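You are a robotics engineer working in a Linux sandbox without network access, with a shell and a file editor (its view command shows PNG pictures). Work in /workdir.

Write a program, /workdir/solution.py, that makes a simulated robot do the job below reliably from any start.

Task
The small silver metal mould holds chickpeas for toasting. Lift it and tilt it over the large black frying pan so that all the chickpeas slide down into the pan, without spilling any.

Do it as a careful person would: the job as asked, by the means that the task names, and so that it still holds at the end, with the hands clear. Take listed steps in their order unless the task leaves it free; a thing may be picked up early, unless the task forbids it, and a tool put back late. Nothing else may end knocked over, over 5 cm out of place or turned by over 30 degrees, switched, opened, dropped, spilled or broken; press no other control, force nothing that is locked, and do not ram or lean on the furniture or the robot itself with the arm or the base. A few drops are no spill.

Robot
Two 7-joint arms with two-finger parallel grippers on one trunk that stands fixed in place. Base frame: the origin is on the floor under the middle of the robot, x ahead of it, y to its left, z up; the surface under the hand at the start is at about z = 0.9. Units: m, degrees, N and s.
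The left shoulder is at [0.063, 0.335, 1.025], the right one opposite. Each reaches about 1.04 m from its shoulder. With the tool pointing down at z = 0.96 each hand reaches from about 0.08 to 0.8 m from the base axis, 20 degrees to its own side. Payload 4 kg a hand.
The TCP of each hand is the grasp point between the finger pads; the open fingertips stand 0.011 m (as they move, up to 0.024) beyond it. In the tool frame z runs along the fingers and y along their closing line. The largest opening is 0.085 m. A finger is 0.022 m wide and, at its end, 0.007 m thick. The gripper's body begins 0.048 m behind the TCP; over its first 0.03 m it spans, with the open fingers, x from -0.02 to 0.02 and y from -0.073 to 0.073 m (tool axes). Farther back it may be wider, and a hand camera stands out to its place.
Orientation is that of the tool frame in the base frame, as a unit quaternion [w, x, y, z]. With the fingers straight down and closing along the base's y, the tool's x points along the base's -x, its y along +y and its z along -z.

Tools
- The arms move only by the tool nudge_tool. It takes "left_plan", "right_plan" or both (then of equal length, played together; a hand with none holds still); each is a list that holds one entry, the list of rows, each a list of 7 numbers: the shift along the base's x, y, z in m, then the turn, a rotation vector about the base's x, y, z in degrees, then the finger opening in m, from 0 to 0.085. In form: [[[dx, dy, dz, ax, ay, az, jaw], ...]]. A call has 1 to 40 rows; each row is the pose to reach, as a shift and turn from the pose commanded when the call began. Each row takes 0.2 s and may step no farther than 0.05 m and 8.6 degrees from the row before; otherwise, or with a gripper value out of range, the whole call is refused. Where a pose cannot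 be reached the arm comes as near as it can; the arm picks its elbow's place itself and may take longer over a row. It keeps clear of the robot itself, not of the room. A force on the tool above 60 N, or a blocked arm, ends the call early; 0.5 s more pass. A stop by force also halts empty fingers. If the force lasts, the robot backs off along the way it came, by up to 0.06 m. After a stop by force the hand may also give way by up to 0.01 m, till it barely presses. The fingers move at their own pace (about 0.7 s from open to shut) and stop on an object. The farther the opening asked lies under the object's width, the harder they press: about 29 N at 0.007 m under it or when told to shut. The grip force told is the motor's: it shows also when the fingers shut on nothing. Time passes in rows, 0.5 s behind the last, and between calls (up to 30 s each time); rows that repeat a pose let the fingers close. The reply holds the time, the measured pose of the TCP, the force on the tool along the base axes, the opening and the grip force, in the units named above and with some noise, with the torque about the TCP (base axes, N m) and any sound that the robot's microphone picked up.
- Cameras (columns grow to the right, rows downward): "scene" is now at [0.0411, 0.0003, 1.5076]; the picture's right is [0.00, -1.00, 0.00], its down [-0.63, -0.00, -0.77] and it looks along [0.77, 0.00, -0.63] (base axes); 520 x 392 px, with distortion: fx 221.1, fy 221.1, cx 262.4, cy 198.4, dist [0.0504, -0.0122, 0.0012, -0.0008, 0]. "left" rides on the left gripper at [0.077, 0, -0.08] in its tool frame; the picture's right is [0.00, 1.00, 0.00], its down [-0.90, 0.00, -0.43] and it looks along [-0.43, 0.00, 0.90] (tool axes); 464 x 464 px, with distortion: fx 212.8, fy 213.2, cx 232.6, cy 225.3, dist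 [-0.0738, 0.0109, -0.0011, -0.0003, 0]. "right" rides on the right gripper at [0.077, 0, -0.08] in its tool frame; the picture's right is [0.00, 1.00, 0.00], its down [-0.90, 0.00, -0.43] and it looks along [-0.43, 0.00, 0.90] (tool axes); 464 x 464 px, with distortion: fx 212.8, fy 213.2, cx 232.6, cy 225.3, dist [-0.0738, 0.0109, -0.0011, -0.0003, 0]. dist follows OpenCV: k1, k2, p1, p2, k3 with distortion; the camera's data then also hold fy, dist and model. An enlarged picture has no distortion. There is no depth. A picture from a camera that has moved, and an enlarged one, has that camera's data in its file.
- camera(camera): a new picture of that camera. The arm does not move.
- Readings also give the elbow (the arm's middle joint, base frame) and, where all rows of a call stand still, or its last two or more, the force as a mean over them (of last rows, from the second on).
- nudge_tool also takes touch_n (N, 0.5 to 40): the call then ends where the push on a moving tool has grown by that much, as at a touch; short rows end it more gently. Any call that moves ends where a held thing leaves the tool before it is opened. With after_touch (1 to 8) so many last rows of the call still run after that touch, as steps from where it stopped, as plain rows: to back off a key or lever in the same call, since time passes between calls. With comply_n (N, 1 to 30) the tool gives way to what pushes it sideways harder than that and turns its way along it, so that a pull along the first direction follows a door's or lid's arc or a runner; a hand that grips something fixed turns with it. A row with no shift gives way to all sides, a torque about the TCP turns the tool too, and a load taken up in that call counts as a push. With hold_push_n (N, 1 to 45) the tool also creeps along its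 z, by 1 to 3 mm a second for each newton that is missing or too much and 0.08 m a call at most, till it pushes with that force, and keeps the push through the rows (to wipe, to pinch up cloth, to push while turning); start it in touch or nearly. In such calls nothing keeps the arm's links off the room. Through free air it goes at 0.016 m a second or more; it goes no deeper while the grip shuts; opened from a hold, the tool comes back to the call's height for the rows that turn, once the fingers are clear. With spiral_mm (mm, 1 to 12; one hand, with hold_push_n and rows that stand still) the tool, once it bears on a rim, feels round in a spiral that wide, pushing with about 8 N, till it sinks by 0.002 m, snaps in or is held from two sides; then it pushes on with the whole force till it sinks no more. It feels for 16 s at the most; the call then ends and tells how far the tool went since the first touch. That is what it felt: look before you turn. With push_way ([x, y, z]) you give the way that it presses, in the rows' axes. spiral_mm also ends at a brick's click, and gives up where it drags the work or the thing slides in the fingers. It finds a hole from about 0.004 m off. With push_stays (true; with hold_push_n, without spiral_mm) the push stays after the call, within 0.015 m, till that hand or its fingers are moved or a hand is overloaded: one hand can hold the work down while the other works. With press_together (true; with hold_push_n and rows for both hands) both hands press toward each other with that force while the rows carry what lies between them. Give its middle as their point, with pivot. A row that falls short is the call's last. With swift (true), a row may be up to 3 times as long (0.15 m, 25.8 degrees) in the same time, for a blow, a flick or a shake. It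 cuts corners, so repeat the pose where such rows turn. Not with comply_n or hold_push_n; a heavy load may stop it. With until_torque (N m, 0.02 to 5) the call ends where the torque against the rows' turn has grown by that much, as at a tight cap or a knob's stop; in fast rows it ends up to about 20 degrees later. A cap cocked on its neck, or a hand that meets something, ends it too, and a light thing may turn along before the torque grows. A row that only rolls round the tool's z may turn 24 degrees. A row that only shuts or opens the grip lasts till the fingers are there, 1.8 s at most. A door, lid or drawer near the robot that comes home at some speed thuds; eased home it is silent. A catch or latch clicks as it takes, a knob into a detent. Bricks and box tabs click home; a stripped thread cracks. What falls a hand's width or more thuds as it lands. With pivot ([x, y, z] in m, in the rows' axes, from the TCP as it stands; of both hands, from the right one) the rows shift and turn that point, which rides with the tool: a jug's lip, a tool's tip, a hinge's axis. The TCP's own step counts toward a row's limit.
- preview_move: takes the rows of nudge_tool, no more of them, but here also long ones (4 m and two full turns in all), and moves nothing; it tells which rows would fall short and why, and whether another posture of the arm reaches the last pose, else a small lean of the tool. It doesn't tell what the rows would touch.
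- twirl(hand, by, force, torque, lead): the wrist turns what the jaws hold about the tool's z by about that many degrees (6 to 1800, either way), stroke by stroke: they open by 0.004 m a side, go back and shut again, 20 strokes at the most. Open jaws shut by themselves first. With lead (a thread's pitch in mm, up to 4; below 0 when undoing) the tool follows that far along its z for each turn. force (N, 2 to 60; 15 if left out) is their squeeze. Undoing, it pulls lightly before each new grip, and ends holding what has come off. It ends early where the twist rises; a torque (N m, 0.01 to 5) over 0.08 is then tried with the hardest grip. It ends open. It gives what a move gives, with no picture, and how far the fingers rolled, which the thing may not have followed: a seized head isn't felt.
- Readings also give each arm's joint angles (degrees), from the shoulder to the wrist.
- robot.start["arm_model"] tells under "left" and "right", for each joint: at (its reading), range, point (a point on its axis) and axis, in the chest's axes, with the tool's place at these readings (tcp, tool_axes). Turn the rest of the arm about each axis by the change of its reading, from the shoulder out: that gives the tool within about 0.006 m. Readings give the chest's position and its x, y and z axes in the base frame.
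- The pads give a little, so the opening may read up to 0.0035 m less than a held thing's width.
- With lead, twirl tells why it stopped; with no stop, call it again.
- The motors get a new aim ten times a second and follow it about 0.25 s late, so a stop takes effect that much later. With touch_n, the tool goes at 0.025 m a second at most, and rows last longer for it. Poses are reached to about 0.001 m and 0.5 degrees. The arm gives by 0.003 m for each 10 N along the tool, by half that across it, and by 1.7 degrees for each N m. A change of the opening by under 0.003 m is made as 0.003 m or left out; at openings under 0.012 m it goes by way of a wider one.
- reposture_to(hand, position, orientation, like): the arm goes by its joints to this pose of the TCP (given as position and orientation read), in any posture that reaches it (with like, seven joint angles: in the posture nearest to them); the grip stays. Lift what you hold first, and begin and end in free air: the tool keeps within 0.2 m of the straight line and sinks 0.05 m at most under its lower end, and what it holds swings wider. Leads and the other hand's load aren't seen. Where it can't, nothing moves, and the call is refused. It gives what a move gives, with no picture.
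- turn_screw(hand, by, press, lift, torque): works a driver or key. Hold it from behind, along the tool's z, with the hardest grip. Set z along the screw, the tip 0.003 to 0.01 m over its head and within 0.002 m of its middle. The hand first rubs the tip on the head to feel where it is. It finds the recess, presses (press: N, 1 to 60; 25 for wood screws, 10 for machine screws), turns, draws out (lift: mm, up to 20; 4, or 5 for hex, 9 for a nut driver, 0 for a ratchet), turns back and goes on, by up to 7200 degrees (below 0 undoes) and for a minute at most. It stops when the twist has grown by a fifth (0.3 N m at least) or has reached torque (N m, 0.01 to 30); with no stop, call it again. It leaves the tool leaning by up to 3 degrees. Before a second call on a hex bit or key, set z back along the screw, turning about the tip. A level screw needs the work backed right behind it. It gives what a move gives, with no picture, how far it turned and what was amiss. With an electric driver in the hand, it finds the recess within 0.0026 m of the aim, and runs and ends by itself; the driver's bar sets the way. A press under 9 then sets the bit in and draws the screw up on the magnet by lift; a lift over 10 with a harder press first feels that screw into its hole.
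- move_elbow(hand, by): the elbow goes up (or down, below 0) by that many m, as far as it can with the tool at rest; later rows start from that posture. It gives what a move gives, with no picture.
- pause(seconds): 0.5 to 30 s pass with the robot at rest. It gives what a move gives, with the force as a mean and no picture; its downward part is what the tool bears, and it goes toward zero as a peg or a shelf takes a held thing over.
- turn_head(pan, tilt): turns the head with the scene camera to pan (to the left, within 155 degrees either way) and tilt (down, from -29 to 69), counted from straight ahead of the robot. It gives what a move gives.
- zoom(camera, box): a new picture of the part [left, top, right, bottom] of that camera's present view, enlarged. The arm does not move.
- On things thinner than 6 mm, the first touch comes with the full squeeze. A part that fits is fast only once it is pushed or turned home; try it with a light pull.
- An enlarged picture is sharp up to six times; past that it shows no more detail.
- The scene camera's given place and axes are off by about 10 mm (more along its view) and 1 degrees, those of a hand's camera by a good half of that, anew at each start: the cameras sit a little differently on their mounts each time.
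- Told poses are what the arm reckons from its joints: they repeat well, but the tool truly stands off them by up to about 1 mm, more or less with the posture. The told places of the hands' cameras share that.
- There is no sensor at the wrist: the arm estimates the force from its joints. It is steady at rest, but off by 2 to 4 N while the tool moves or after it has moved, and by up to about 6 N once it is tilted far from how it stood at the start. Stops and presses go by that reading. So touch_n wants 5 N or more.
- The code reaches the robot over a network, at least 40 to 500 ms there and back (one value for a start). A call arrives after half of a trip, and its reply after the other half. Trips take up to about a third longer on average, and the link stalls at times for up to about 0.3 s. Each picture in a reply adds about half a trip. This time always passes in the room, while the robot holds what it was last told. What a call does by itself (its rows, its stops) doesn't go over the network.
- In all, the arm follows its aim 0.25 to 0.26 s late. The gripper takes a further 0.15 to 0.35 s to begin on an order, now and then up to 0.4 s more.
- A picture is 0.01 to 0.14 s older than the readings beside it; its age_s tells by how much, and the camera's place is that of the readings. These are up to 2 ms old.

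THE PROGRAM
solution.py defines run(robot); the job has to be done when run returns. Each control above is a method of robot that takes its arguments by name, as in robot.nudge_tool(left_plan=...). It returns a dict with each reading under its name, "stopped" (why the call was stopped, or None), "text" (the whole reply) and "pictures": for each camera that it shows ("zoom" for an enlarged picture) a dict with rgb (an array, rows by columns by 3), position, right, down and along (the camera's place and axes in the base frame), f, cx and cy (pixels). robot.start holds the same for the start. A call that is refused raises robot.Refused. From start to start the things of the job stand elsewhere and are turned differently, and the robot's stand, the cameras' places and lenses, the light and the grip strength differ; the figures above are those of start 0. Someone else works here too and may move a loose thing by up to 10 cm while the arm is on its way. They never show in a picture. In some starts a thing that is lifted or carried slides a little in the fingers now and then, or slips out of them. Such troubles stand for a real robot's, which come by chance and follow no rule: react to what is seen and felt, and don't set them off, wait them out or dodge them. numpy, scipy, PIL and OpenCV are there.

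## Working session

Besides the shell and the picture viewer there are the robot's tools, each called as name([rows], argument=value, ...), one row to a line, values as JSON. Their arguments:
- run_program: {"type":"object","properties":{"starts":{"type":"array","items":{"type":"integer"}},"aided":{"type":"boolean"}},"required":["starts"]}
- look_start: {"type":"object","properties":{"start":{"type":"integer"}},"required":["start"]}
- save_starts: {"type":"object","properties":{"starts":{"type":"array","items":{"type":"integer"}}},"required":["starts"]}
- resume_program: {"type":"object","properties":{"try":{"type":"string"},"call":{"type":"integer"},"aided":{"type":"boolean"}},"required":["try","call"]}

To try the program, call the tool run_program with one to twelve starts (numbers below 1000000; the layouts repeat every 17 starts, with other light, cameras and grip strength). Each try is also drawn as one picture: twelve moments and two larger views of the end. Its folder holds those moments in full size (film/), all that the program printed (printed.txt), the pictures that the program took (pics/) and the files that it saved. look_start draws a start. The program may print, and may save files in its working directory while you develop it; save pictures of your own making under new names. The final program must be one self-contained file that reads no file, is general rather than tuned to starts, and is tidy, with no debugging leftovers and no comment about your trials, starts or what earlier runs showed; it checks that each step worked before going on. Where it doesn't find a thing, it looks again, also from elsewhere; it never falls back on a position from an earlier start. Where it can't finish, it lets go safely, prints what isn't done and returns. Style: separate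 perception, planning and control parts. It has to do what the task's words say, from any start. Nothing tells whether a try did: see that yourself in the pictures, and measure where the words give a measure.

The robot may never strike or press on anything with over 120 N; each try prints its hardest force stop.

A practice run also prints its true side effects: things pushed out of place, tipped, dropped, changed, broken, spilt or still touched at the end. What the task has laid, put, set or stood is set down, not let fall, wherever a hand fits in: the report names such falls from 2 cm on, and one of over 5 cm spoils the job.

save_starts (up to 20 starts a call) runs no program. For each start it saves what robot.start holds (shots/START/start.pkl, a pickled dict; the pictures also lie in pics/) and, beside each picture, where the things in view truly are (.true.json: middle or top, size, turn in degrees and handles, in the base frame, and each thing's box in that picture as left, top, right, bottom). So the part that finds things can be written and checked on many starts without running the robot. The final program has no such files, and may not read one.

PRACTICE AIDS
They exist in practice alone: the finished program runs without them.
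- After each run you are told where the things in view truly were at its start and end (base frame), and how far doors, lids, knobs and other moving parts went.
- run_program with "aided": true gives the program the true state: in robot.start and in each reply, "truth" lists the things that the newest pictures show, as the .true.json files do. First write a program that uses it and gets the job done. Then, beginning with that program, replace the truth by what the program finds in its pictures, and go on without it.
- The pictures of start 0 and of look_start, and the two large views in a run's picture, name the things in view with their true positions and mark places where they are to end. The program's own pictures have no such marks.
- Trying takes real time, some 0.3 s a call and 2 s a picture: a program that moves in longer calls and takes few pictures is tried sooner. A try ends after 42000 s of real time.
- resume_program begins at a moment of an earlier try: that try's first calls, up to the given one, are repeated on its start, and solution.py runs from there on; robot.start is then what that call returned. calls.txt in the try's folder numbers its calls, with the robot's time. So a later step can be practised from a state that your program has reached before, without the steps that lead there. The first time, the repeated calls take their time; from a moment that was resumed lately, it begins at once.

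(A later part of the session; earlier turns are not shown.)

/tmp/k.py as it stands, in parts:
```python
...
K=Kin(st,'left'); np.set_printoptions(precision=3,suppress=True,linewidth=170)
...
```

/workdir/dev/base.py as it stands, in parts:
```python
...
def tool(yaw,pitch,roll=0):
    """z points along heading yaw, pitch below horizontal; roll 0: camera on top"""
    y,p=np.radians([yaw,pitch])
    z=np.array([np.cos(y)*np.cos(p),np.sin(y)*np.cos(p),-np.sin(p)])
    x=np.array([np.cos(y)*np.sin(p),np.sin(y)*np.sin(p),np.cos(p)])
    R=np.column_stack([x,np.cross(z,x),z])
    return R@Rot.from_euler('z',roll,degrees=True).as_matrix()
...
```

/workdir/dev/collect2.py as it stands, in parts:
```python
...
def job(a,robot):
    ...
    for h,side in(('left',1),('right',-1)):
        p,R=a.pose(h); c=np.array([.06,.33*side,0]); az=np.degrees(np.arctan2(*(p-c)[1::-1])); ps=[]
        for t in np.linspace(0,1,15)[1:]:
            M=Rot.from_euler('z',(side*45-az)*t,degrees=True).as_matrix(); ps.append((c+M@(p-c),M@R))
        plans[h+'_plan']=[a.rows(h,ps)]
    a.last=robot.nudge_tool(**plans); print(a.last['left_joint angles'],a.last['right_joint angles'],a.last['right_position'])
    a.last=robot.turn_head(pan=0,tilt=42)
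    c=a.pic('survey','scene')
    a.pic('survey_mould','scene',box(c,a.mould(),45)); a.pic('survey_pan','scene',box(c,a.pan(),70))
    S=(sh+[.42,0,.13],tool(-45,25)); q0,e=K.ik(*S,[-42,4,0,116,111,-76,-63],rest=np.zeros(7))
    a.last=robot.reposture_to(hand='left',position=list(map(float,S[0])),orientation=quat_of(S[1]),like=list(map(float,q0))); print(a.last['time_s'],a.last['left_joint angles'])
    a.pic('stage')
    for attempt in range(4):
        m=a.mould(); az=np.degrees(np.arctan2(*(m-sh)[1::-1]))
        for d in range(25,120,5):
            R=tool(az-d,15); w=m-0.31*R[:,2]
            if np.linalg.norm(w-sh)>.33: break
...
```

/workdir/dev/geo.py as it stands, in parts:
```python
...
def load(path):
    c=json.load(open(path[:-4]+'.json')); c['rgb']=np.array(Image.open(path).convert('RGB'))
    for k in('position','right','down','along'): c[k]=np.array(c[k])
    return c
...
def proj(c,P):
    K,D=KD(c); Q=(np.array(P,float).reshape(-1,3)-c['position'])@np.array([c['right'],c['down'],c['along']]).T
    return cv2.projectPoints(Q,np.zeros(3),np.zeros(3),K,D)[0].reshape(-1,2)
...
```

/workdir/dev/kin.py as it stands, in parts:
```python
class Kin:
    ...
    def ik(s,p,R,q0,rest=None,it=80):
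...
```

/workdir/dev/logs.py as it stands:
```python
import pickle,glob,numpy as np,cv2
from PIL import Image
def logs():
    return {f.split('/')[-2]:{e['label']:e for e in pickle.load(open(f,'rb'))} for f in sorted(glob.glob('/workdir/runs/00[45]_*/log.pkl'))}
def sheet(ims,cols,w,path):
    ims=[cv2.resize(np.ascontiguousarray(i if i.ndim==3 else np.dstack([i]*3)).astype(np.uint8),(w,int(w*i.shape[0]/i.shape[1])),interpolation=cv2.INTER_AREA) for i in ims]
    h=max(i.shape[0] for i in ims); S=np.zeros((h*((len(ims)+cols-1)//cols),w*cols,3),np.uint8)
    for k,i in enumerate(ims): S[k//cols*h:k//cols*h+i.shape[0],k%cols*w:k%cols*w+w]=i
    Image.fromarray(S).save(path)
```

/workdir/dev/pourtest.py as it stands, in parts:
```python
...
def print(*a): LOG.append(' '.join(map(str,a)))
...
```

View /tmp/a.png

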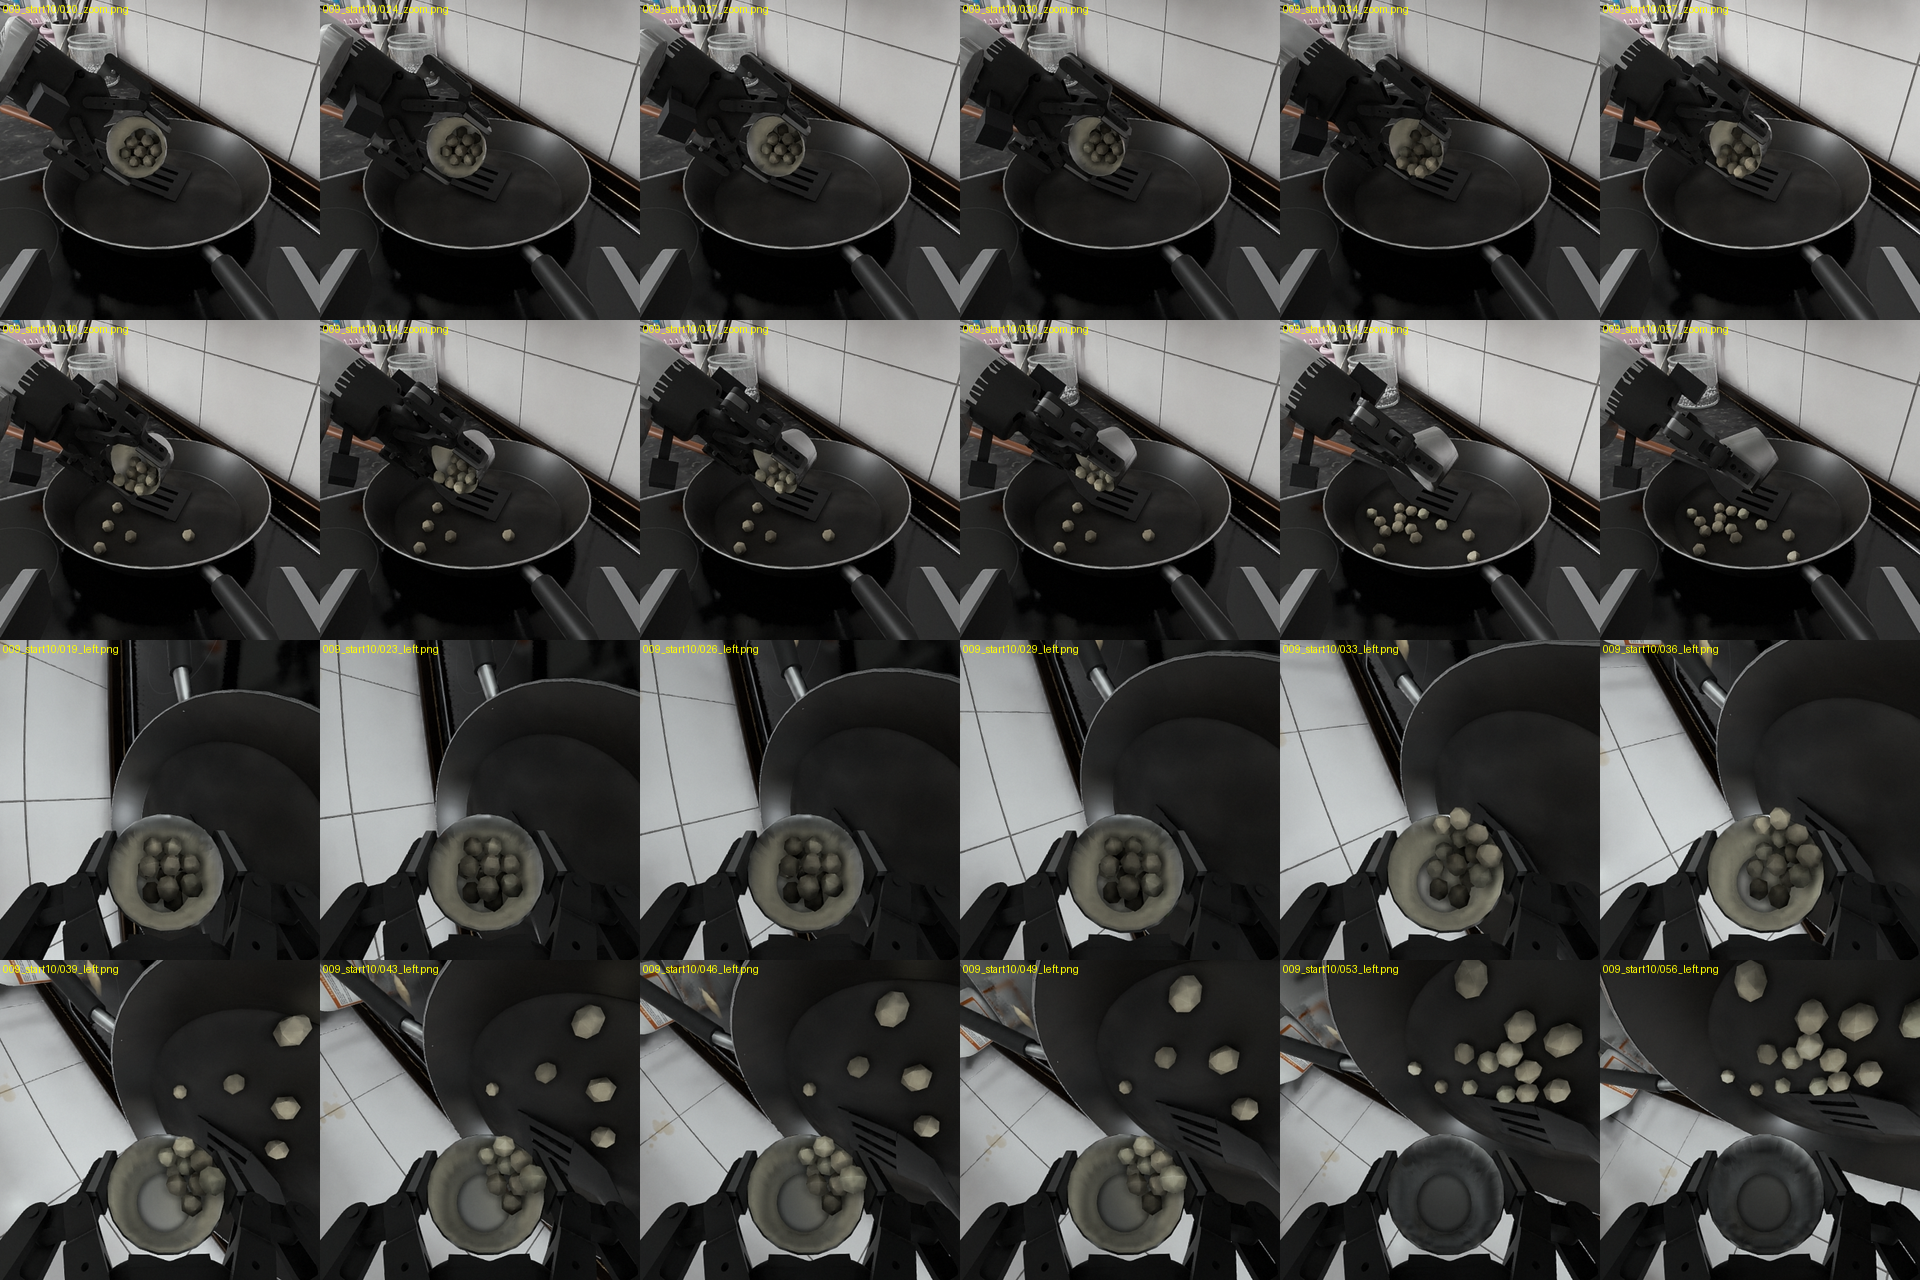

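```bash
cd /workdir/dev && cat > t1.py <<'E'
from logs import *; from geo import *
L=logs()
def rect(c,ctr,z,half,n):
    g=np.linspace(half,-half,n); X,Y=np.meshgrid(g,g,indexing='ij'); P=np.c_[X.ravel()+ctr[0],Y.ravel()+ctr[1],np.full(n*n,z)]
    uv=proj(c,P).astype(np.float32).reshape(n,n,2); im=cv2.remap(c['rgb'],uv[...,0],uv[...,1],cv2.INTER_LINEAR)
    im=(255*(im/255.)**.55).astype(np.uint8)
    for k in np.arange(-.2,.21,.05):
        i=int(round((half-k)/(2*half)*(n-1))); cv2.line(im,(i,0),(i,n),(0,120,255) if abs(k)>.01 else (255,0,0),1); cv2.line(im,(0,i),(n,i),(0,120,255) if abs(k)>.01 else (255,0,0),1)
    return im
e=L['005_start9']; pan=np.array(e['end_pan']['truth']['large frying pan']['centre'])+[.015,.098,0]
c=load('../runs/009_start9/pics/020_zoom.png')
c2=load('../runs/009_start9/pics/057_zoom.png')
sheet([rect(e['end_pan']['pic'],pan,.915,.25,600),rect(c2,pan,.915,.25,600),rect(e['end_pan']['pic'],pan,.957,.25,600)],3,600,'/tmp/a.png')
for k in('slotted turner','saucepan','large frying pan'):
    for v in L['005_start9'].values():
        if k in v['truth']: print(v['truth'][k]); break
print(pan)
E
python t1.py
```

```text
Traceback (most recent call last):
  File "/workdir/dev/t1.py", line 11, in <module>
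    c=load('../runs/009_start9/pics/020_zoom.png')
  File "/workdir/dev/geo.py", line 4, in load
    c=json.load(open(path[:-4]+'.json')); c['rgb']=np.array(Image.open(path).convert('RGB'))
                ~~~~^^^^^^^^^^^^^^^^^^^
FileNotFoundError: [Errno 2] No such file or directory: '../runs/009_start9/pics/020_zoom.json'
```

View /tmp/a.png

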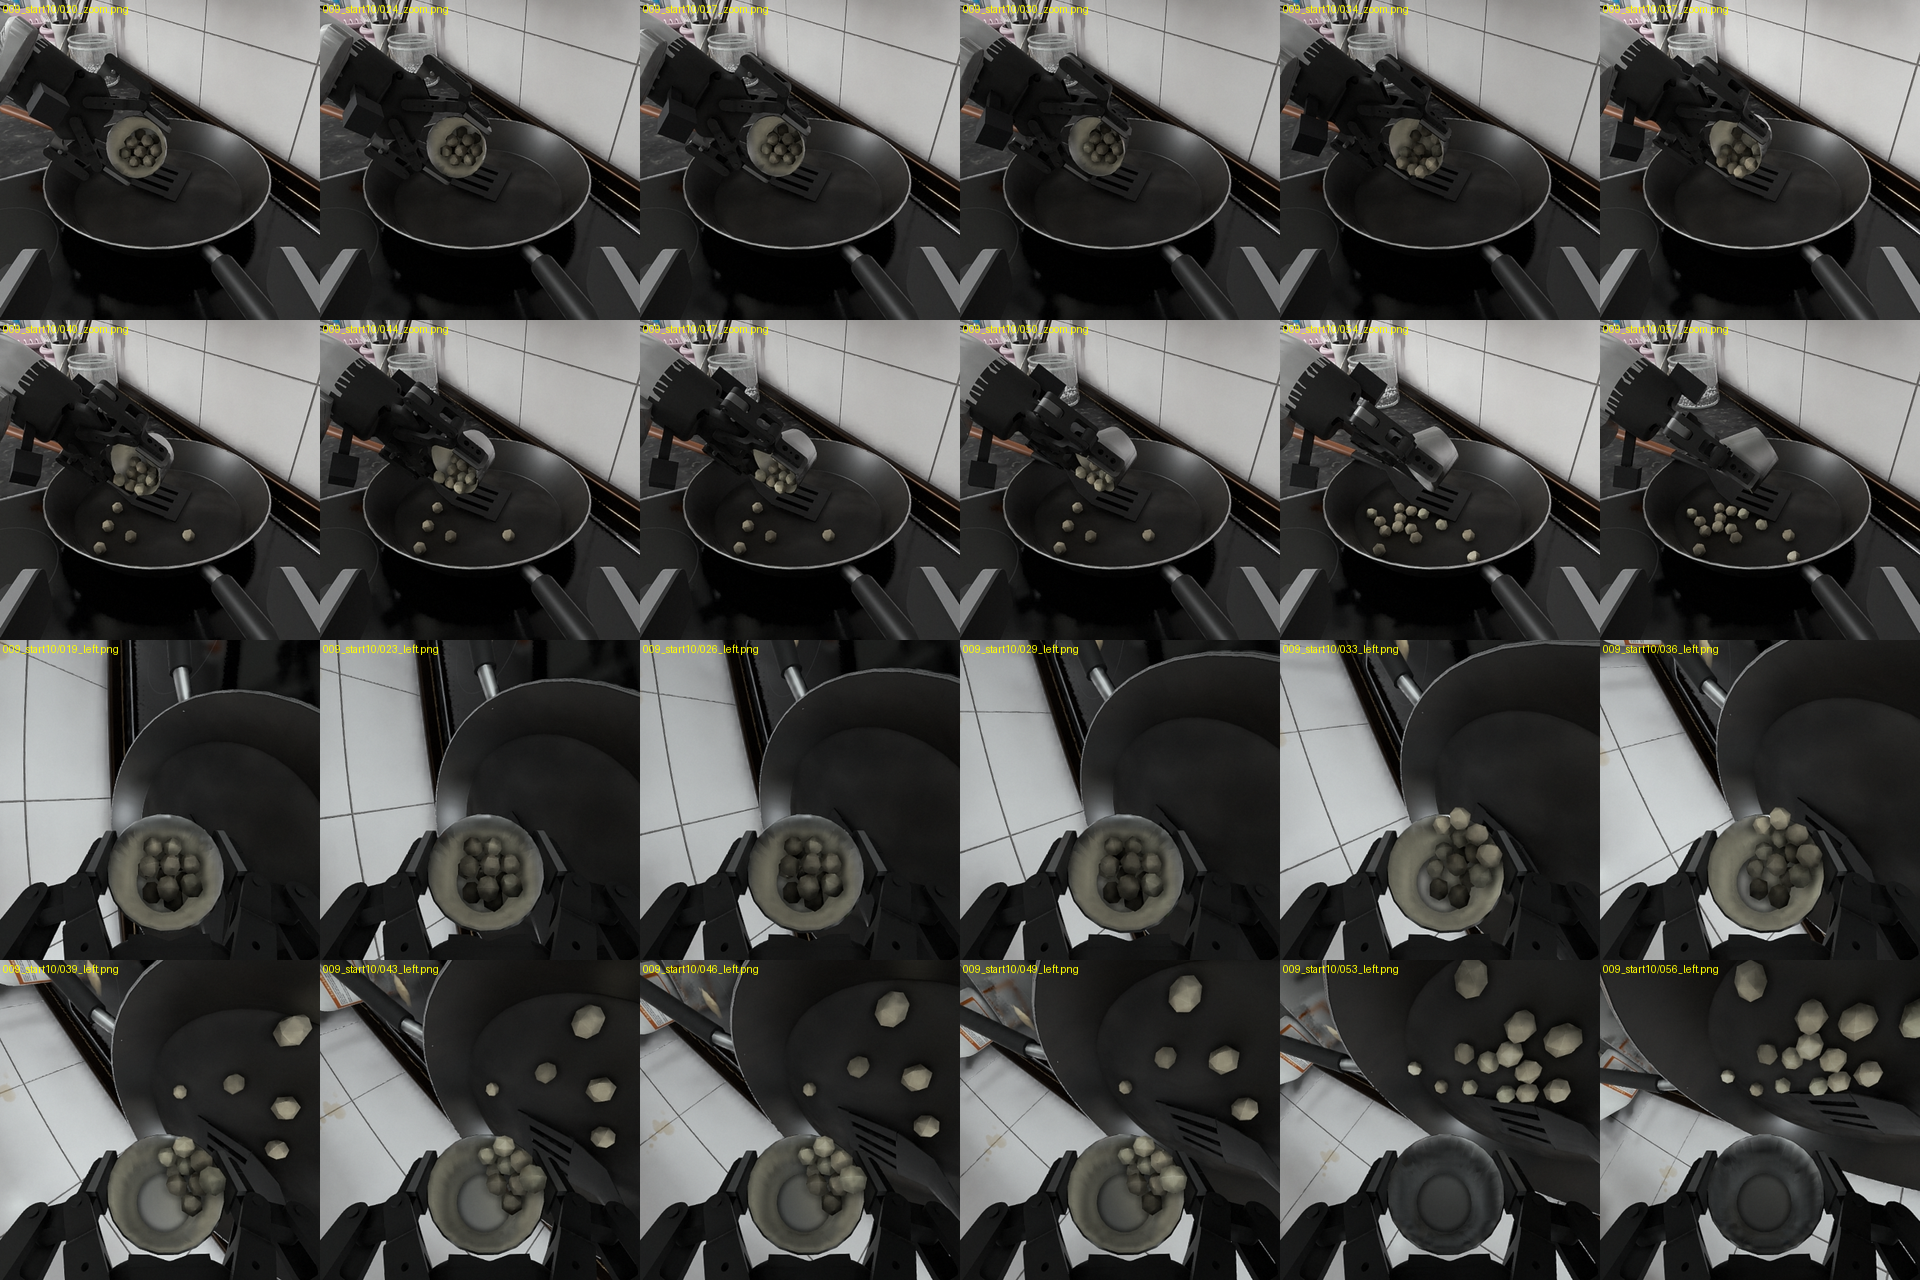

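```bash
cd /workdir/dev && ls ../runs/009_start9/pics/*zoom.* | xargs -n1 basename | tr '\n' ' ' | cut -c1-400; Z=$(ls ../runs/009_start9/pics/*zoom.png | tail -1); sed -i "/^c=load/d; s#^c2=load.*#c2=load('$Z')#" t1.py; rm /tmp/a.png; python t1.py
```

```text
021_zoom.json 021_zoom.png 024_zoom.json 024_zoom.png 027_zoom.json 027_zoom.png 031_zoom.json 031_zoom.png 034_zoom.json 034_zoom.png 037_zoom.json 037_zoom.png 041_zoom.json 041_zoom.png 044_zoom.json 044_zoom.png 047_zoom.json 047_zoom.png 051_zoom.json 051_zoom.png 054_zoom.json 054_zoom.png 057_zoom.json 057_zoom.png 
{'name': 'slotted turner', 'centre': [0.735, -0.025, 0.951], 'size': [0.33, 0.076, 0.03], 'yaw': -49.0, 'tilt': 10, 'foot_top_z': [0.909, 0.994]}
{'name': 'saucepan', 'centre': [0.551, -0.352, 0.967], 'size': [0.332, 0.166, 0.124], 'yaw': 75.0, 'tilt': 0, 'foot_top_z': [0.905, 1.029], 'handles': [[0.577, -0.255, 1.006]]}
{'name': 'large frying pan', 'centre': [0.787, -0.233, 0.951], 'size': [0.496, 0.296, 0.091], 'yaw': -98.0, 'tilt': 0, 'foot_top_z': [0.905, 0.996], 'handles': [[0.763, -0.402, 0.973]]}
[ 0.802 -0.135  0.951]
```

View /tmp/a.png

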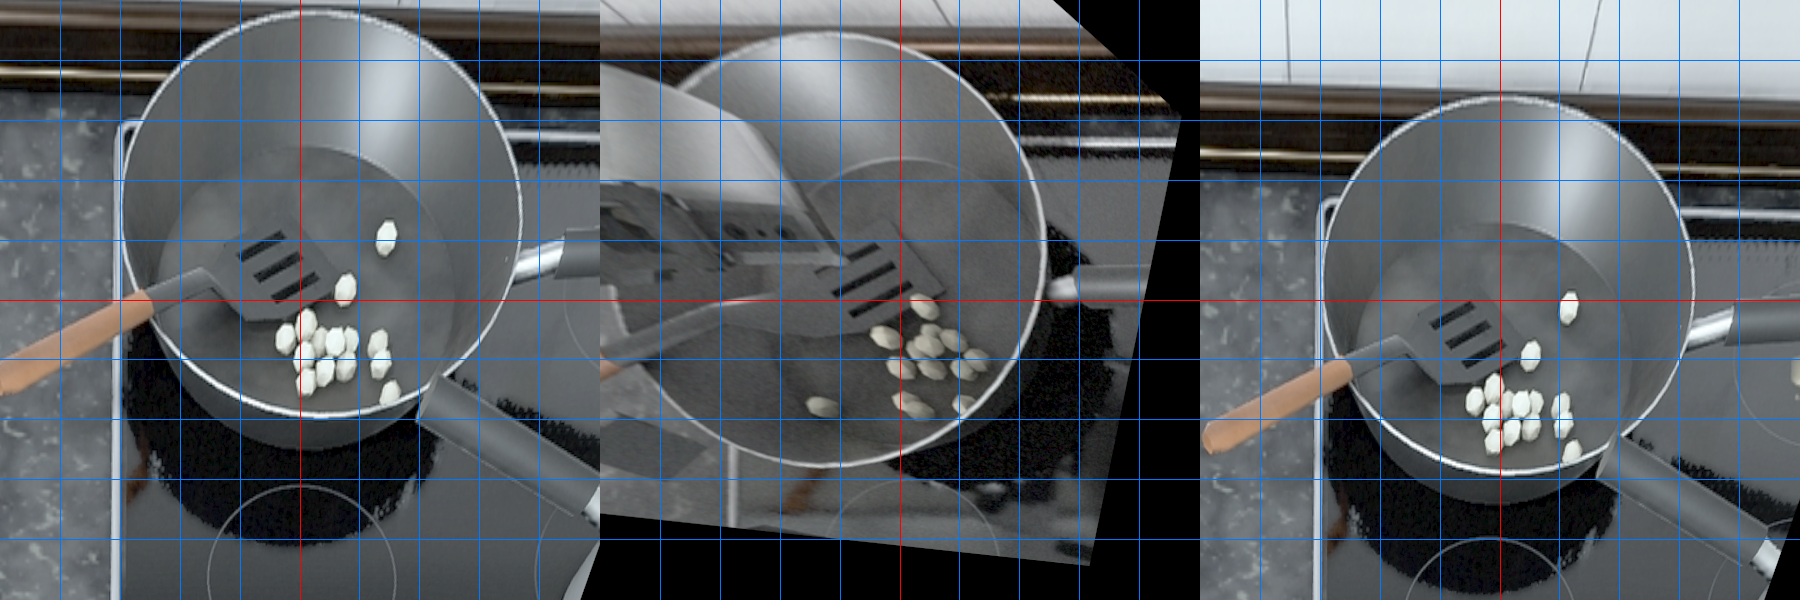

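```bash
cd /workdir/dev && cat > t2.py <<'E'
import json,glob,pickle,numpy as np
from scipy.spatial.transform import Rotation as Rot
exec(open('base.py').read()); exec(open('kin.py').read())
for s in range(17):
    T={}
    for f in glob.glob(f'../shots/{s}/**/*.true.json',recursive=True):
        j=json.load(open(f)); j=j if isinstance(j,list) else j.get('things',j)
        for t in j: T[t['name']]=t
    m=T.get('flan mould'); p=T.get('large frying pan')
    if not p: print(s,'no pan',m and m['centre']); continue
    pan=np.array(p['centre'])+[.015,.098,0]; tip=pan+[-.175,.235,0]
    if not m: print(s,'no mould',pan); continue
    m=np.array(m['centre']); d=tip-m; sh=np.array([.063,.335,1.025]); az=np.degrees(np.arctan2(*(m-sh)[1::-1]))
    for dl in range(25,120,5):
        if np.linalg.norm(m+[0,0,.02]-0.31*tool(az-dl,15)[:,2]-sh)>.33: break
    print(s,m[:2],pan[:2].round(3),'D %.2f'%np.linalg.norm((pan-sh)[:2]),'tip d %.2f az %.0f'%(np.hypot(*d[:2]),np.degrees(np.arctan2(d[1],d[0]))),'az %.0f h %.0f'%(az,az-dl))
st=pickle.load(open('../shots/0/start.pkl','rb')); K=Kin(st,'left'); print(K.lim.tolist(),K.pt.round(3).tolist())
E
python t2.py
```

```text
0 [0.452 0.338] [ 0.852 -0.185] D 0.94 tip d 0.37 az -52 az 0 h -60
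1 [0.481 0.423] [ 0.802 -0.135] D 0.88 tip d 0.35 az -66 az 12 h -43
2 [0.526 0.39 ] [ 0.802 -0.185] D 0.90 tip d 0.35 az -73 az 7 h -38
3 [0.44  0.217] [ 0.852 -0.185] D 0.94 tip d 0.29 az -35 az -17 h -72
4 [ 0.492 -0.028] [ 0.802 -0.235] D 0.93 tip d 0.14 az 12 az -40 h -70
5 [0.497 0.347] [ 0.802 -0.185] D 0.90 tip d 0.32 az -66 az 2 h -48
6 [0.579 0.17 ] [ 0.752 -0.185] D 0.86 tip d 0.12 az -91 az -18 h -53
7 [0.692 0.176] [ 0.802 -0.185] D 0.90 tip d 0.14 az -117 az -14 h -39
8 [0.33  0.142] [ 0.752 -0.135] D 0.83 tip d 0.25 az -10 az -36 h -101
9 [0.396 0.364] [ 0.802 -0.135] D 0.88 tip d 0.35 az -49 az 5 h -60
10 [0.756 0.235] [ 0.852 -0.185] D 0.94 tip d 0.20 az -113 az -8 h -33
11 [0.61  0.135] [ 0.802 -0.185] D 0.90 tip d 0.09 az -79 az -20 h -45
12 [0.366 0.209] [ 0.802 -0.185] D 0.90 tip d 0.31 az -31 az -23 h -88
13 [0.362 0.253] [ 0.802 -0.235] D 0.93 tip d 0.37 az -44 az -15 h -85
14 [0.646 0.161] [ 0.852 -0.235] D 0.97 tip d 0.16 az -79 az -17 h -42
15 [0.689 0.301] [ 0.802 -0.185] D 0.90 tip d 0.26 az -104 az -3 h -28
16 [0.659 0.317] [ 0.852 -0.185] D 0.94 tip d 0.27 az -86 az -2 h -27
[[-175.0, 175.0], [-126.0, 126.0], [-175.0, 175.0], [2.0, 145.0], [-175.0, 175.0], [-117.0, 117.0], [-175.0, 175.0]] [[0.06, 0.33, 0.896], [0.063, 0.335, 1.025], [0.074, 0.336, 1.235], [0.08, 0.326, 1.445], [0.251, 0.216, 1.492], [0.339, 0.163, 1.516], [0.339, 0.163, 1.349]]
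```

```bash
cd /workdir/dev && cat > t3.py <<'E'
import json,glob,pickle,numpy as np
from scipy.spatial.transform import Rotation as Rot
exec(open('base.py').read()); exec(open('kin.py').read())
M=[]
for s in range(17):
    T={}
    for f in glob.glob(f'../shots/{s}/**/*.true.json',recursive=True):
        j=json.load(open(f)); j=j if isinstance(j,list) else j.get('things',j)
        for t in j: T[t['name']]=t
    M.append(T['flan mould']['centre'][:2])
    if s==1:
        for t in T.values():
            if t.get('centre',[0,0,0])[1]>.2 and t['centre'][2]>.9 and 'size' in t: print(t['name'],t['centre'],t['size'],t.get('yaw'))
st=pickle.load(open('../shots/0/start.pkl','rb')); K=Kin(st,'left'); sh=K.pt[1]
for s,m in enumerate(M):
    m=np.r_[m,.945]; az=np.degrees(np.arctan2(*(m-sh)[1::-1])); out=[]
    q=np.array([-42,4,0,116,111,-76,-63.])
    for d in range(130,-1,-10):
        R=tool(az-d,15); q,e=K.ik(m,R,q,rest=np.zeros(7),it=120); w=np.linalg.norm(m-.31*R[:,2]-sh); w2=np.linalg.norm(m-.385*R[:,2]-sh)
        out.append(f"{d}:{'x' if e>1e-3 else ''}{q[3]:.0f}/{q[5]:.0f}")
    print(s,f'{np.linalg.norm((m-sh)[:2]):.2f}',' '.join(out[::-1]))
E
python t3.py
```

```text
flan mould [0.481, 0.423, 0.924] [0.076, 0.066, 0.049] 116.0
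0 0.39 0:x145/-117 10:x145/-114 20:x145/-87 30:x145/-78 40:143/-75 50:133/-76 60:124/-79 70:115/-84 80:105/-90 90:96/-96 100:88/-102 110:79/-109 120:71/-116 130:x63/-117
1 0.43 0:x145/-117 10:x145/-102 20:x145/-86 30:x145/-78 40:138/-75 50:128/-76 60:119/-79 70:109/-85 80:99/-91 90:90/-97 100:80/-105 110:70/-112 120:x60/-117 130:x50/-117
2 0.47 0:x145/-101 10:x145/-93 20:x145/-83 30:142/-76 40:133/-74 50:123/-75 60:113/-79 70:103/-85 80:93/-92 90:82/-99 100:71/-107 110:60/-115 120:x47/-117 130:x29/-117
3 0.40 0:x145/-117 10:x145/-112 20:x145/-87 30:x145/-78 40:142/-75 50:133/-76 60:123/-79 70:114/-84 80:105/-90 90:96/-96 100:87/-103 110:78/-109 120:70/-116 130:x61/-117
4 0.56 0:142/-78 10:140/-76 20:135/-72 30:127/-70 40:119/-70 50:109/-73 60:98/-79 70:86/-86 80:74/-94 90:60/-103 100:44/-114 110:x20/-117 120:x2/-116 130:x2/-107
5 0.43 0:x145/-116 10:x145/-101 20:x145/-86 30:x145/-78 40:137/-75 50:127/-76 60:118/-79 70:108/-85 80:98/-91 90:88/-98 100:78/-105 110:69/-113 120:x58/-117 130:x47/-117
6 0.54 0:145/-82 10:143/-79 20:138/-74 30:130/-71 40:121/-71 50:112/-74 60:101/-79 70:90/-86 80:78/-94 90:65/-102 100:51/-112 110:x32/-117 120:x2/-117 130:x2/-104
7 0.65 0:125/-63 10:123/-63 20:119/-62 30:112/-62 40:103/-65 50:92/-70 60:80/-78 70:66/-87 80:49/-97 90:25/-109 100:x2/-117 110:x2/-115 120:x2/-115 130:x2/-101
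8 0.33 0:x145/-59 10:x145/-107 20:x145/-78 30:x145/-73 40:x145/-72 50:140/-75 60:131/-78 70:123/-83 80:114/-88 90:106/-93 100:99/-99 110:92/-104 120:85/-109 130:79/-115
9 0.33 0:x145/-41 10:x145/-117 20:x145/-80 30:x145/-74 40:x145/-73 50:139/-75 60:130/-78 70:122/-83 80:113/-88 90:105/-93 100:98/-99 110:90/-105 120:83/-110 130:77/-115
10 0.70 0:115/-55 10:114/-55 20:109/-56 30:102/-58 40:93/-62 50:81/-69 60:68/-77 70:51/-87 80:26/-100 90:x2/-113 100:x2/-111 110:x2/-108 120:x2/-111 130:x2/-98
11 0.58 0:137/-74 10:136/-72 20:131/-70 30:124/-68 40:115/-69 50:105/-73 60:94/-78 70:82/-86 80:69/-95 90:54/-105 100:35/-116 110:x2/-117 120:x2/-117 130:x2/-105
12 0.33 0:x145/-54 10:x145/-107 20:x145/-78 30:x145/-73 40:x145/-72 50:140/-75 60:131/-78 70:123/-83 80:114/-88 90:106/-93 100:99/-99 110:92/-104 120:85/-109 130:79/-115
13 0.31 0:x145/-54 10:x145/-84 20:x145/-73 30:x145/-70 40:x145/-71 50:141/-74 60:133/-78 70:125/-82 80:117/-87 90:109/-92 100:102/-98 110:95/-103 120:89/-108 130:83/-113
14 0.61 0:133/-70 10:131/-68 20:126/-66 30:119/-66 40:110/-67 50:100/-72 60:89/-78 70:76/-86 80:62/-95 90:44/-106 100:x18/-117 110:x2/-117 120:x2/-117 130:x2/-103
15 0.63 0:129/-66 10:127/-65 20:123/-64 30:116/-64 40:107/-66 50:96/-71 60:85/-78 70:71/-86 80:56/-96 90:36/-108 100:x2/-117 110:x2/-117 120:x2/-117 130:x2/-99
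16 0.60 0:135/-71 10:133/-70 20:128/-68 30:121/-67 40:112/-68 50:102/-72 60:91/-78 70:78/-86 80:65/-95 90:48/-105 100:x26/-117 110:x2/-117 120:x2/-117 130:x2/-101
```

```bash
cd /workdir/dev && cat > perc.py <<'E'
import cv2
import numpy as np
from scipy.optimize import least_squares
from scipy.spatial.transform import Rotation
from collections import namedtuple

COUNTER_Z = 0.9
Vessel = namedtuple("Vessel", "radius height slack bright_line")
MOULD = Vessel(radius=0.0378, height=0.049, slack=0.003, bright_line=False)
PAN = Vessel(radius=0.148, height=0.057, slack=0.008, bright_line=True)
Rim = namedtuple("Rim", "centre radius")


class View:
    def __init__(self, picture):
        self.rgb = np.asarray(picture["rgb"], np.float32)
        self.position = np.array(picture["position"], float)
        self.axes = np.array([picture["right"], picture["down"], picture["along"]], float)
        self.matrix = np.array([[picture["f"], 0, picture["cx"]],
                                [0, picture.get("fy", picture["f"]), picture["cy"]], [0, 0, 1]], float)
        self.dist = np.array(picture.get("dist", np.zeros(5)), float)
        self.mount = np.zeros(6)

    def placement(self, mount=None):
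        mount = self.mount if mount is None else mount
        return self.position + mount[:3] @ self.axes, Rotation.from_rotvec(mount[3:]).as_matrix() @ self.axes

    def project(self, points):
        """Pixels of base-frame points, and whether each of them is in the picture."""
        position, axes = self.placement()
        local = (points - position) @ axes.T
        depth = np.maximum(local[..., 2], 1e-3)
        x, y = np.clip(local[..., 0] / depth, -1.6, 1.6), np.clip(local[..., 1] / depth, -1.6, 1.6)
        k1, k2, p1, p2, k3 = self.dist
        r2 = x * x + y * y
        gain = 1 + r2 * (k1 + r2 * (k2 + r2 * k3))
        u = self.matrix[0, 0] * (x * gain + 2 * p1 * x * y + p2 * (r2 + 2 * x * x)) + self.matrix[0, 2]
        v = self.matrix[1, 1] * (y * gain + 2 * p2 * x * y + p1 * (r2 + 2 * y * y)) + self.matrix[1, 2]
        rows, columns = self.rgb.shape[:2]
        seen = (local[..., 2] > 0.02) & (r2 < 2.5) & (u > 1) & (u < columns - 2) & (v > 1) & (v < rows - 2)
        return np.stack([u, v], -1).astype(np.float32), seen

    def sample(self, points):
        pixels, seen = self.project(points)
        return cv2.remap(self.rgb, pixels, None, cv2.INTER_LINEAR, borderMode=cv2.BORDER_REPLICATE), seen

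    def sight_lines(self, points):
        position, axes = self.placement()
        return (points - position) @ axes.T

    def pixel_size(self, point):
        return np.linalg.norm(point - self.position) / self.matrix[0, 0]


def level_grid(centre, reach, step):
    ticks = [np.arange(-int(r / step), int(r / step) + 1) * step for r in np.broadcast_to(reach, 2)]
    x, y = np.meshgrid(*ticks, indexing="ij")
    return centre + np.dstack([x, y, np.zeros_like(x)])


def log_grey(rgb):
    return np.log(rgb.mean(-1) + 12)


def find_rings(view, vessel, around, reach, count=1):
    """The best (score, centre) matches for the vessel's rim within reach of a point at rim height."""
    step = max(vessel.radius / 45, 0.6 * view.pixel_size(around))
    grid = level_grid(around, np.add(reach, 1.2 * vessel.radius), step)
    rgb, seen = view.sample(grid)
    grey = cv2.GaussianBlur(log_grey(rgb), (0, 0), 0.8)
    slope = (cv2.Sobel(grey, -1, 0, 1) + 1j * cv2.Sobel(grey, -1, 1, 0)) / 8 * seen
    edge = slope ** 2 / (np.abs(slope) ** 2 + 0.02 ** 2)
    size = int(1.2 * vessel.radius / step)
    offset = np.arange(-size, size + 1)[:, None] + 1j * np.arange(-size, size + 1)
    band = np.exp(-0.5 * ((np.abs(offset) - vessel.radius / step) / 1.0) ** 2)
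    ring = band / band.sum() * np.exp(2j * np.angle(offset))
    score = sum(cv2.filter2D(np.float32(part(edge)), -1, np.float32(part(ring)), borderType=cv2.BORDER_CONSTANT)
                for part in (np.real, np.imag))
    score[np.any(np.abs(grid - around)[..., :2] > reach, axis=-1)] = -1
    found = []
    for _ in range(count):
        best = np.unravel_index(np.argmax(score), score.shape)
        found.append((float(score[best]), grid[best]))
        score[np.linalg.norm(grid - grid[best], axis=-1) < vessel.radius] = -1
    return found
E
cat > t4.py <<'E'
from logs import *; from perc import *
L=logs(); import time
def tm(e): t=e['truth']['flan mould']; return np.array([*t['centre'][:2],t['centre'][2]+.025])
def tp(e): t=e['truth']['large frying pan']; return np.array([t['centre'][0]+.015,t['centre'][1]+.098,.957])
def f(r,T): return ' '.join(f"{s:.2f}({np.linalg.norm(c-T)*1000:.0f})" for s,c in r)
for k,E in L.items():
    e=E['survey']; v=View(e['pic']); t0=time.time()
    o=[k[2:].replace('_start','/'),'S',f(find_rings(v,MOULD,np.array([.6,.15,.949]),(.35,.55),3),tm(e)),'P',f(find_rings(v,PAN,np.array([.7,0,.957]),(.35,.6),2),tp(e))]
    e=E['survey_mould']; o+=['Z',f(find_rings(View(e['pic']),MOULD,tm(e),.07,2),tm(e))]
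    for l in('lookA','hover','front','around'):
        e=E[l]; o+=[l[0],f(find_rings(View(e['pic']),MOULD,tm(e),.12,2),tm(e))]
    print(*o)
print(time.time()-t0)
E
python t4.py
```

```text
4/1 S 0.77(9) 0.55(500) 0.45(648) P 0.59(26) 0.37(257) Z 0.85(10) 0.22(32) l 0.64(7) 0.30(157) h 0.53(6) 0.28(84) f 0.50(15) 0.25(31) a 0.59(9) 0.21(80)
4/10 S 0.80(25) 0.43(409) 0.42(327) P 0.53(19) 0.40(249) Z 0.69(23) 0.23(71) l 0.80(5) 0.23(87) h 0.92(8) 0.42(152) f 0.89(8) 0.39(133) a 0.93(9) 0.27(136)
4/13 S 0.78(21) 0.42(597) 0.41(478) P 0.48(36) 0.37(249) Z 0.87(20) 0.26(65) l 0.83(4) 0.23(121) h 0.83(3) 0.33(84) f 0.78(4) 0.24(70) a 0.86(3) 0.27(76)
4/14 S 0.85(3) 0.46(326) 0.43(402) P 0.65(8) 0.33(301) Z 0.91(4) 0.20(77) l 0.95(7) 0.31(117) h 0.93(5) 0.26(76) f 0.87(4) 0.27(100) a 0.92(4) 0.25(125)
4/2 S 0.88(15) 0.49(468) 0.48(720) P 0.59(24) 0.42(220) Z 0.74(17) 0.22(54) l 0.64(5) 0.22(141) h 0.54(1) 0.25(107) f 0.41(8) 0.24(99) a 0.55(4) 0.18(70)
4/3 S 0.85(6) 0.45(465) 0.41(509) P 0.64(1) 0.42(300) Z 0.88(4) 0.22(72) l 0.81(1) 0.30(117) h 0.79(2) 0.26(74) f 0.58(3) 0.34(75) a 0.78(3) 0.22(129)
4/4 S 0.90(14) 0.46(439) 0.46(304) P 0.69(10) 0.38(223) Z 0.93(14) 0.24(92) l 0.86(2) 0.38(75) h 0.88(1) 0.38(128) f 0.88(2) 0.41(91) a 0.93(2) 0.44(115)
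4/5 S 0.76(9) 0.49(467) 0.48(591) P 0.66(10) 0.41(253) Z 0.80(8) 0.24(46) l 0.94(3) 0.26(78) h 0.94(3) 0.28(118) f 0.91(3) 0.23(71) a 0.91(3) 0.19(94)
4/6 S 0.86(18) 0.50(507) 0.45(257) P 0.64(14) 0.40(284) Z 0.78(20) 0.17(70) l 0.91(10) 0.27(124) h 0.84(6) 0.32(90) f 0.64(7) 0.32(115) a 0.66(5) 0.26(69)
4/7 S 0.91(22) 0.47(445) 0.46(183) P 0.64(32) 0.38(225) Z 0.83(23) 0.19(61) l 0.91(11) 0.30(111) h 0.92(11) 0.29(108) f 0.90(12) 0.30(97) a 0.94(11) 0.23(119)
4/8 S 0.85(13) 0.51(621) 0.41(451) P 0.70(28) 0.37(277) Z 0.89(13) 0.20(77) l 0.80(4) 0.44(127) h 0.64(4) 0.44(121) f 0.40(5) 0.35(73) a 0.54(3) 0.34(80)
4/9 S 0.73(23) 0.49(782) 0.45(395) P 0.61(18) 0.39(287) Z 0.56(24) 0.19(68) l 0.81(12) 0.39(143) h 0.68(9) 0.27(71) f 0.51(16) 0.27(69) a 0.70(9) 0.21(79)
5/10 S 0.80(25) 0.43(409) 0.42(327) P 0.53(19) 0.40(249) Z 0.69(22) 0.24(71) l 0.80(5) 0.22(74) h 0.91(7) 0.43(155) f 0.89(8) 0.47(137) a 0.93(9) 0.27(140)
5/15 S 0.85(12) 0.48(587) 0.48(452) P 0.66(9) 0.41(294) Z 0.93(14) 0.32(61) l 0.96(10) 0.37(146) h 0.84(7) 0.40(137) f 0.69(7) 0.47(117) a 0.77(5) 0.47(128)
5/2 S 0.87(17) 0.50(720) 0.49(259) P 0.62(11) 0.38(220) Z 0.75(17) 0.22(54) l 0.67(5) 0.22(77) h 0.54(4) 0.24(97) f 0.44(7) 0.23(76) a 0.50(6) 0.20(113)
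5/5 S 0.76(6) 0.48(738) 0.43(510) P 0.69(10) 0.39(304) Z 0.81(8) 0.23(46) l 0.94(3) 0.27(78) h 0.93(3) 0.26(124) f 0.92(3) 0.28(74) a 0.89(3) 0.21(98)
5/6 S 0.86(18) 0.50(507) 0.45(257) P 0.64(14) 0.40(284) Z 0.80(20) 0.18(70) l 0.90(10) 0.28(124) h 0.87(6) 0.31(82) f 0.75(7) 0.31(65) a 0.69(6) 0.26(89)
5/9 S 0.71(23) 0.48(605) 0.45(533) P 0.63(18) 0.39(287) Z 0.56(24) 0.20(68) l 0.84(12) 0.38(143) h 0.71(9) 0.27(75) f 0.54(15) 0.26(69) a 0.80(8) 0.27(83)
0.22418832778930664
```

```bash
cd /workdir/dev && python - <<'E'
s=open('perc.py').read()
i=s.index("def find_rings")
s=s[:i]+'''def find_rings(view, vessel, around, reach, count=1):
    """The best (score, rim) matches for the vessel's rim within reach of a point at rim height."""
    step = max(vessel.radius / 45, 0.6 * view.pixel_size(around))
    grid = level_grid(around, np.add(reach, 1.2 * vessel.radius), step)
    rgb, seen = view.sample(grid)
    grey = cv2.GaussianBlur(log_grey(rgb), (0, 0), 0.8)
    slope = (cv2.Sobel(grey, -1, 0, 1) + 1j * cv2.Sobel(grey, -1, 1, 0)) / 8 * seen
    edge = slope ** 2 / (np.abs(slope) ** 2 + 0.02 ** 2)
    ticks = np.arange(-int(1.2 * vessel.radius / step), int(1.2 * vessel.radius / step) + 1)
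    offset = ticks[:, None] + 1j * ticks
    radii = vessel.radius * np.linspace(0.91, 1.09, 7)
    scores = []
    for radius in radii:
        band = np.exp(-0.5 * (np.abs(offset) - radius / step) ** 2)
        ring = band / band.sum() * np.exp(2j * np.angle(offset))
        scores.append(sum(cv2.filter2D(np.float32(part(edge)), -1, np.float32(part(ring)),
                                       borderType=cv2.BORDER_CONSTANT) for part in (np.real, np.imag)))
    score, size = np.max(scores, 0), np.argmax(scores, 0)
    score[np.any(np.abs(grid - around)[..., :2] > reach, axis=-1)] = -1
    found = []
    for _ in range(count):
        best = np.unravel_index(np.argmax(score), score.shape)
        found.append((float(score[best]), Rim(grid[best], radii[size[best]])))
        score[np.linalg.norm(grid - grid[best], axis=-1) < vessel.radius] = -1
    return found


def trace_rim(view, vessel, rim):
    """Sight lines (camera axes) to the points of the rim's edge that lie near a first estimate."""
    pixel = view.pixel_size(rim.centre)
    angles = np.linspace(0, 2 * np.pi, 240, endpoint=False)
    spokes = np.column_stack([np.cos(angles), np.sin(angles), 0 * angles])
    radii = rim.radius + np.linspace(-1, 1, 41) * max(3 * pixel, 0.06 * vessel.radius)
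    points = rim.centre + spokes[:, None] * radii[:, None]
    rgb, seen = view.sample(points)
    blur = 0.6 * pixel / (radii[1] - radii[0])
    grey = gaussian_filter(log_grey(rgb), (1, 0), mode="wrap")
    if vessel.bright_line:
        strength = -gaussian_filter1d(grey, blur, order=2, mode="nearest") * blur ** 2
    else:
        strength = np.abs(gaussian_filter1d(grey, blur, order=1, mode="nearest")) * blur
    peak = strength.argmax(1)
    keep = seen.all(1) & (peak > 2) & (peak < len(radii) - 3) & (strength.max(1) > 0.02)
    return view.sight_lines(points[keep, peak[keep]])


def fit_rim(vessel, sightings, start, mount, free_mount):
    """Fits one level circle to (view, sight lines) pairs, and with it the camera's mounting error."""
    spread = np.array([0.005] * 3 + [0.009] * 3)
    usual = np.array([COUNTER_Z + vessel.height, vessel.radius])

    def misses(x):
        out = []
        for view, lines in sightings:
            position, axes = view.placement(x[4:] if free_mount else mount)
            rays = lines @ axes
            hits = position + rays * ((x[2] - position[2]) / rays[:, 2:])
            out.append((np.linalg.norm(hits - x[:3], axis=1) - x[3]) / view.pixel_size(start.centre))
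        return np.concatenate(out)

    def cost(x):
        miss = misses(x)
        parts = [0.3 * miss / (1 + miss ** 2) ** 0.35, (x[2:4] - usual) / [vessel.slack, vessel.slack / 3], x[4:] / spread[:len(x) - 4]]
        return np.concatenate(parts)

    x = least_squares(cost, np.r_[start.centre, start.radius, mount if free_mount else []], x_scale=0.001).x
    return Rim(x[:3], x[3]), (x[4:] if free_mount else mount), float(np.mean(np.abs(misses(x)) < 1.5))
'''
s=s.replace("from scipy.optimize","from scipy.ndimage import gaussian_filter, gaussian_filter1d\nfrom scipy.optimize")
open('perc.py','w').write(s)
E
cat > t5.py <<'E'
from logs import *; from perc import *
L=logs(); import time
def tm(e): t=e['truth']['flan mould']; return np.array([*t['centre'][:2],t['centre'][2]+.025])
for k,E in L.items():
    S=[]; mount=np.zeros(6); o=[k[2:].replace('_start','/')]; t0=time.time()
    for l in('lookA','lookB','hover','front','around'):
        e=E[l]; v=View(e['pic']); v.mount=mount; T=tm(e); T[2]=.949
        (s,rim),=find_rings(v,MOULD,T,.06)
        S.append((v,trace_rim(v,MOULD,rim)))
        R=E['front']['pose'][1]; hd=R[:,2]*[1,1,0]; hd/=np.linalg.norm(hd); B=np.array([hd,R[:,1],[0,0,1]])
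        if len(S)>1:
            if len(S)>2: o.append('pre %d'%(np.linalg.norm(rim.centre[:2]-fit.centre[:2])*1000))
            fit,mount,q=fit_rim(MOULD,S,rim,mount,True)
            o.append('%s %.2f %s r%.1f q%.2f|'%(l[0],s,(B@(fit.centre-T)*1000).round().astype(int).tolist(),fit.radius*1000,q))
    print(*o)
print(time.time()-t0)
E
python t5.py | sed 's/, /,/g'
```

```text
4/1 l 0.96 [-3,0,3] r39.0 q1.00| pre 0 h 0.95 [0,0,2] r39.0 q1.00| pre 4 f 0.94 [-1,0,2] r38.5 q1.00| pre 2 a 0.95 [-1,0,2] r38.6 q1.00|
4/10 l 0.92 [-3,0,3] r38.5 q1.00| pre 1 h 0.91 [-1,0,1] r38.3 q0.99| pre 2 f 0.93 [-1,0,2] r38.1 q0.99| pre 1 a 0.92 [-1,0,2] r38.1 q0.99|
4/13 l 0.94 [-1,0,1] r38.2 q0.91| pre 2 h 0.85 [-1,0,1] r38.5 q0.91| pre 3 f 0.84 [-2,0,2] r38.0 q0.91| pre 2 a 0.90 [-2,0,2] r38.2 q0.92|
4/14 l 0.96 [-3,-1,2] r38.4 q1.00| pre 2 h 0.96 [-2,-1,1] r39.0 q1.00| pre 2 f 0.96 [-3,-1,2] r38.5 q1.00| pre 1 a 0.95 [-2,-1,1] r38.6 q0.99|
4/2 l 0.93 [2,0,0] r37.2 q1.00| pre 3 h 0.92 [0,0,0] r38.1 q1.00| pre 0 f 0.93 [1,0,0] r38.2 q1.00| pre 0 a 0.93 [0,-1,0] r38.2 q1.00|
4/3 l 0.91 [-1,1,2] r38.5 q1.00| pre 0 h 0.91 [0,1,1] r38.4 q1.00| pre 2 f 0.91 [-1,1,2] r38.1 q1.00| pre 1 a 0.93 [-1,1,2] r38.2 q0.99|
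4/4 l 0.91 [-2,1,2] r38.3 q0.99| pre 3 h 0.89 [-2,1,1] r39.0 q1.00| pre 3 f 0.90 [-3,1,2] r38.7 q0.99| pre 1 a 0.93 [-3,1,2] r38.6 q0.98|
4/5 l 0.95 [0,2,1] r38.0 q1.00| pre 1 h 0.93 [1,2,0] r38.4 q1.00| pre 1 f 0.88 [-1,2,1] r38.1 q0.99| pre 1 a 0.93 [0,2,1] r38.2 q0.99|
4/6 l 0.95 [-2,1,1] r37.8 q1.00| pre 2 h 0.95 [-1,1,1] r38.5 q1.00| pre 2 f 0.95 [-2,1,2] r38.1 q1.00| pre 1 a 0.93 [-2,1,2] r38.2 q1.00|
4/7 l 0.93 [0,-1,0] r37.7 q1.00| pre 2 h 0.91 [-1,-1,0] r38.1 q1.00| pre 0 f 0.93 [-2,-1,1] r37.9 q1.00| pre 1 a 0.94 [-2,-1,1] r38.2 q1.00|
4/8 l 0.95 [2,1,0] r37.4 q1.00| pre 4 h 0.88 [1,1,1] r38.8 q1.00| pre 2 f 0.94 [0,1,2] r38.2 q1.00| pre 2 a 0.90 [1,1,1] r38.5 q0.98|
4/9 l 0.93 [0,1,1] r38.3 q1.00| pre 1 h 0.93 [2,1,-1] r38.6 q1.00| pre 0 f 0.90 [0,1,1] r38.2 q1.00| pre 1 a 0.94 [-1,1,1] r38.2 q1.00|
5/10 l 0.91 [-3,0,3] r38.5 q1.00| pre 0 h 0.92 [-1,0,2] r38.2 q1.00| pre 2 f 0.93 [-2,0,2] r38.0 q1.00| pre 1 a 0.92 [-3,0,3] r38.0 q0.95|
5/15 l 0.95 [-3,1,2] r38.5 q1.00| pre 1 h 0.95 [-2,1,1] r38.7 q1.00| pre 2 f 0.95 [-3,1,2] r38.3 q1.00| pre 1 a 0.93 [-3,1,2] r38.4 q0.97|
5/2 l 0.92 [1,0,0] r37.1 q1.00| pre 3 h 0.93 [1,0,0] r38.3 q1.00| pre 0 f 0.93 [-1,0,1] r38.0 q1.00| pre 0 a 0.91 [0,0,1] r38.1 q0.92|
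5/5 l 0.95 [0,3,1] r37.9 q1.00| pre 1 h 0.94 [1,3,0] r38.3 q1.00| pre 0 f 0.92 [0,3,1] r38.2 q1.00| pre 0 a 0.94 [-1,3,1] r38.1 q0.98|
5/6 l 0.95 [-1,1,1] r37.8 q1.00| pre 2 h 0.94 [-1,1,1] r38.4 q1.00| pre 2 f 0.95 [-3,1,2] r37.9 q1.00| pre 2 a 0.94 [-2,1,2] r38.2 q0.95|
5/9 l 0.93 [0,1,1] r38.3 q1.00| pre 1 h 0.92 [1,1,0] r38.6 q1.00| pre 0 f 0.89 [0,1,0] r38.4 q1.00| pre 0 a 0.93 [-1,1,1] r38.2 q0.98|
0.36562609672546387
```

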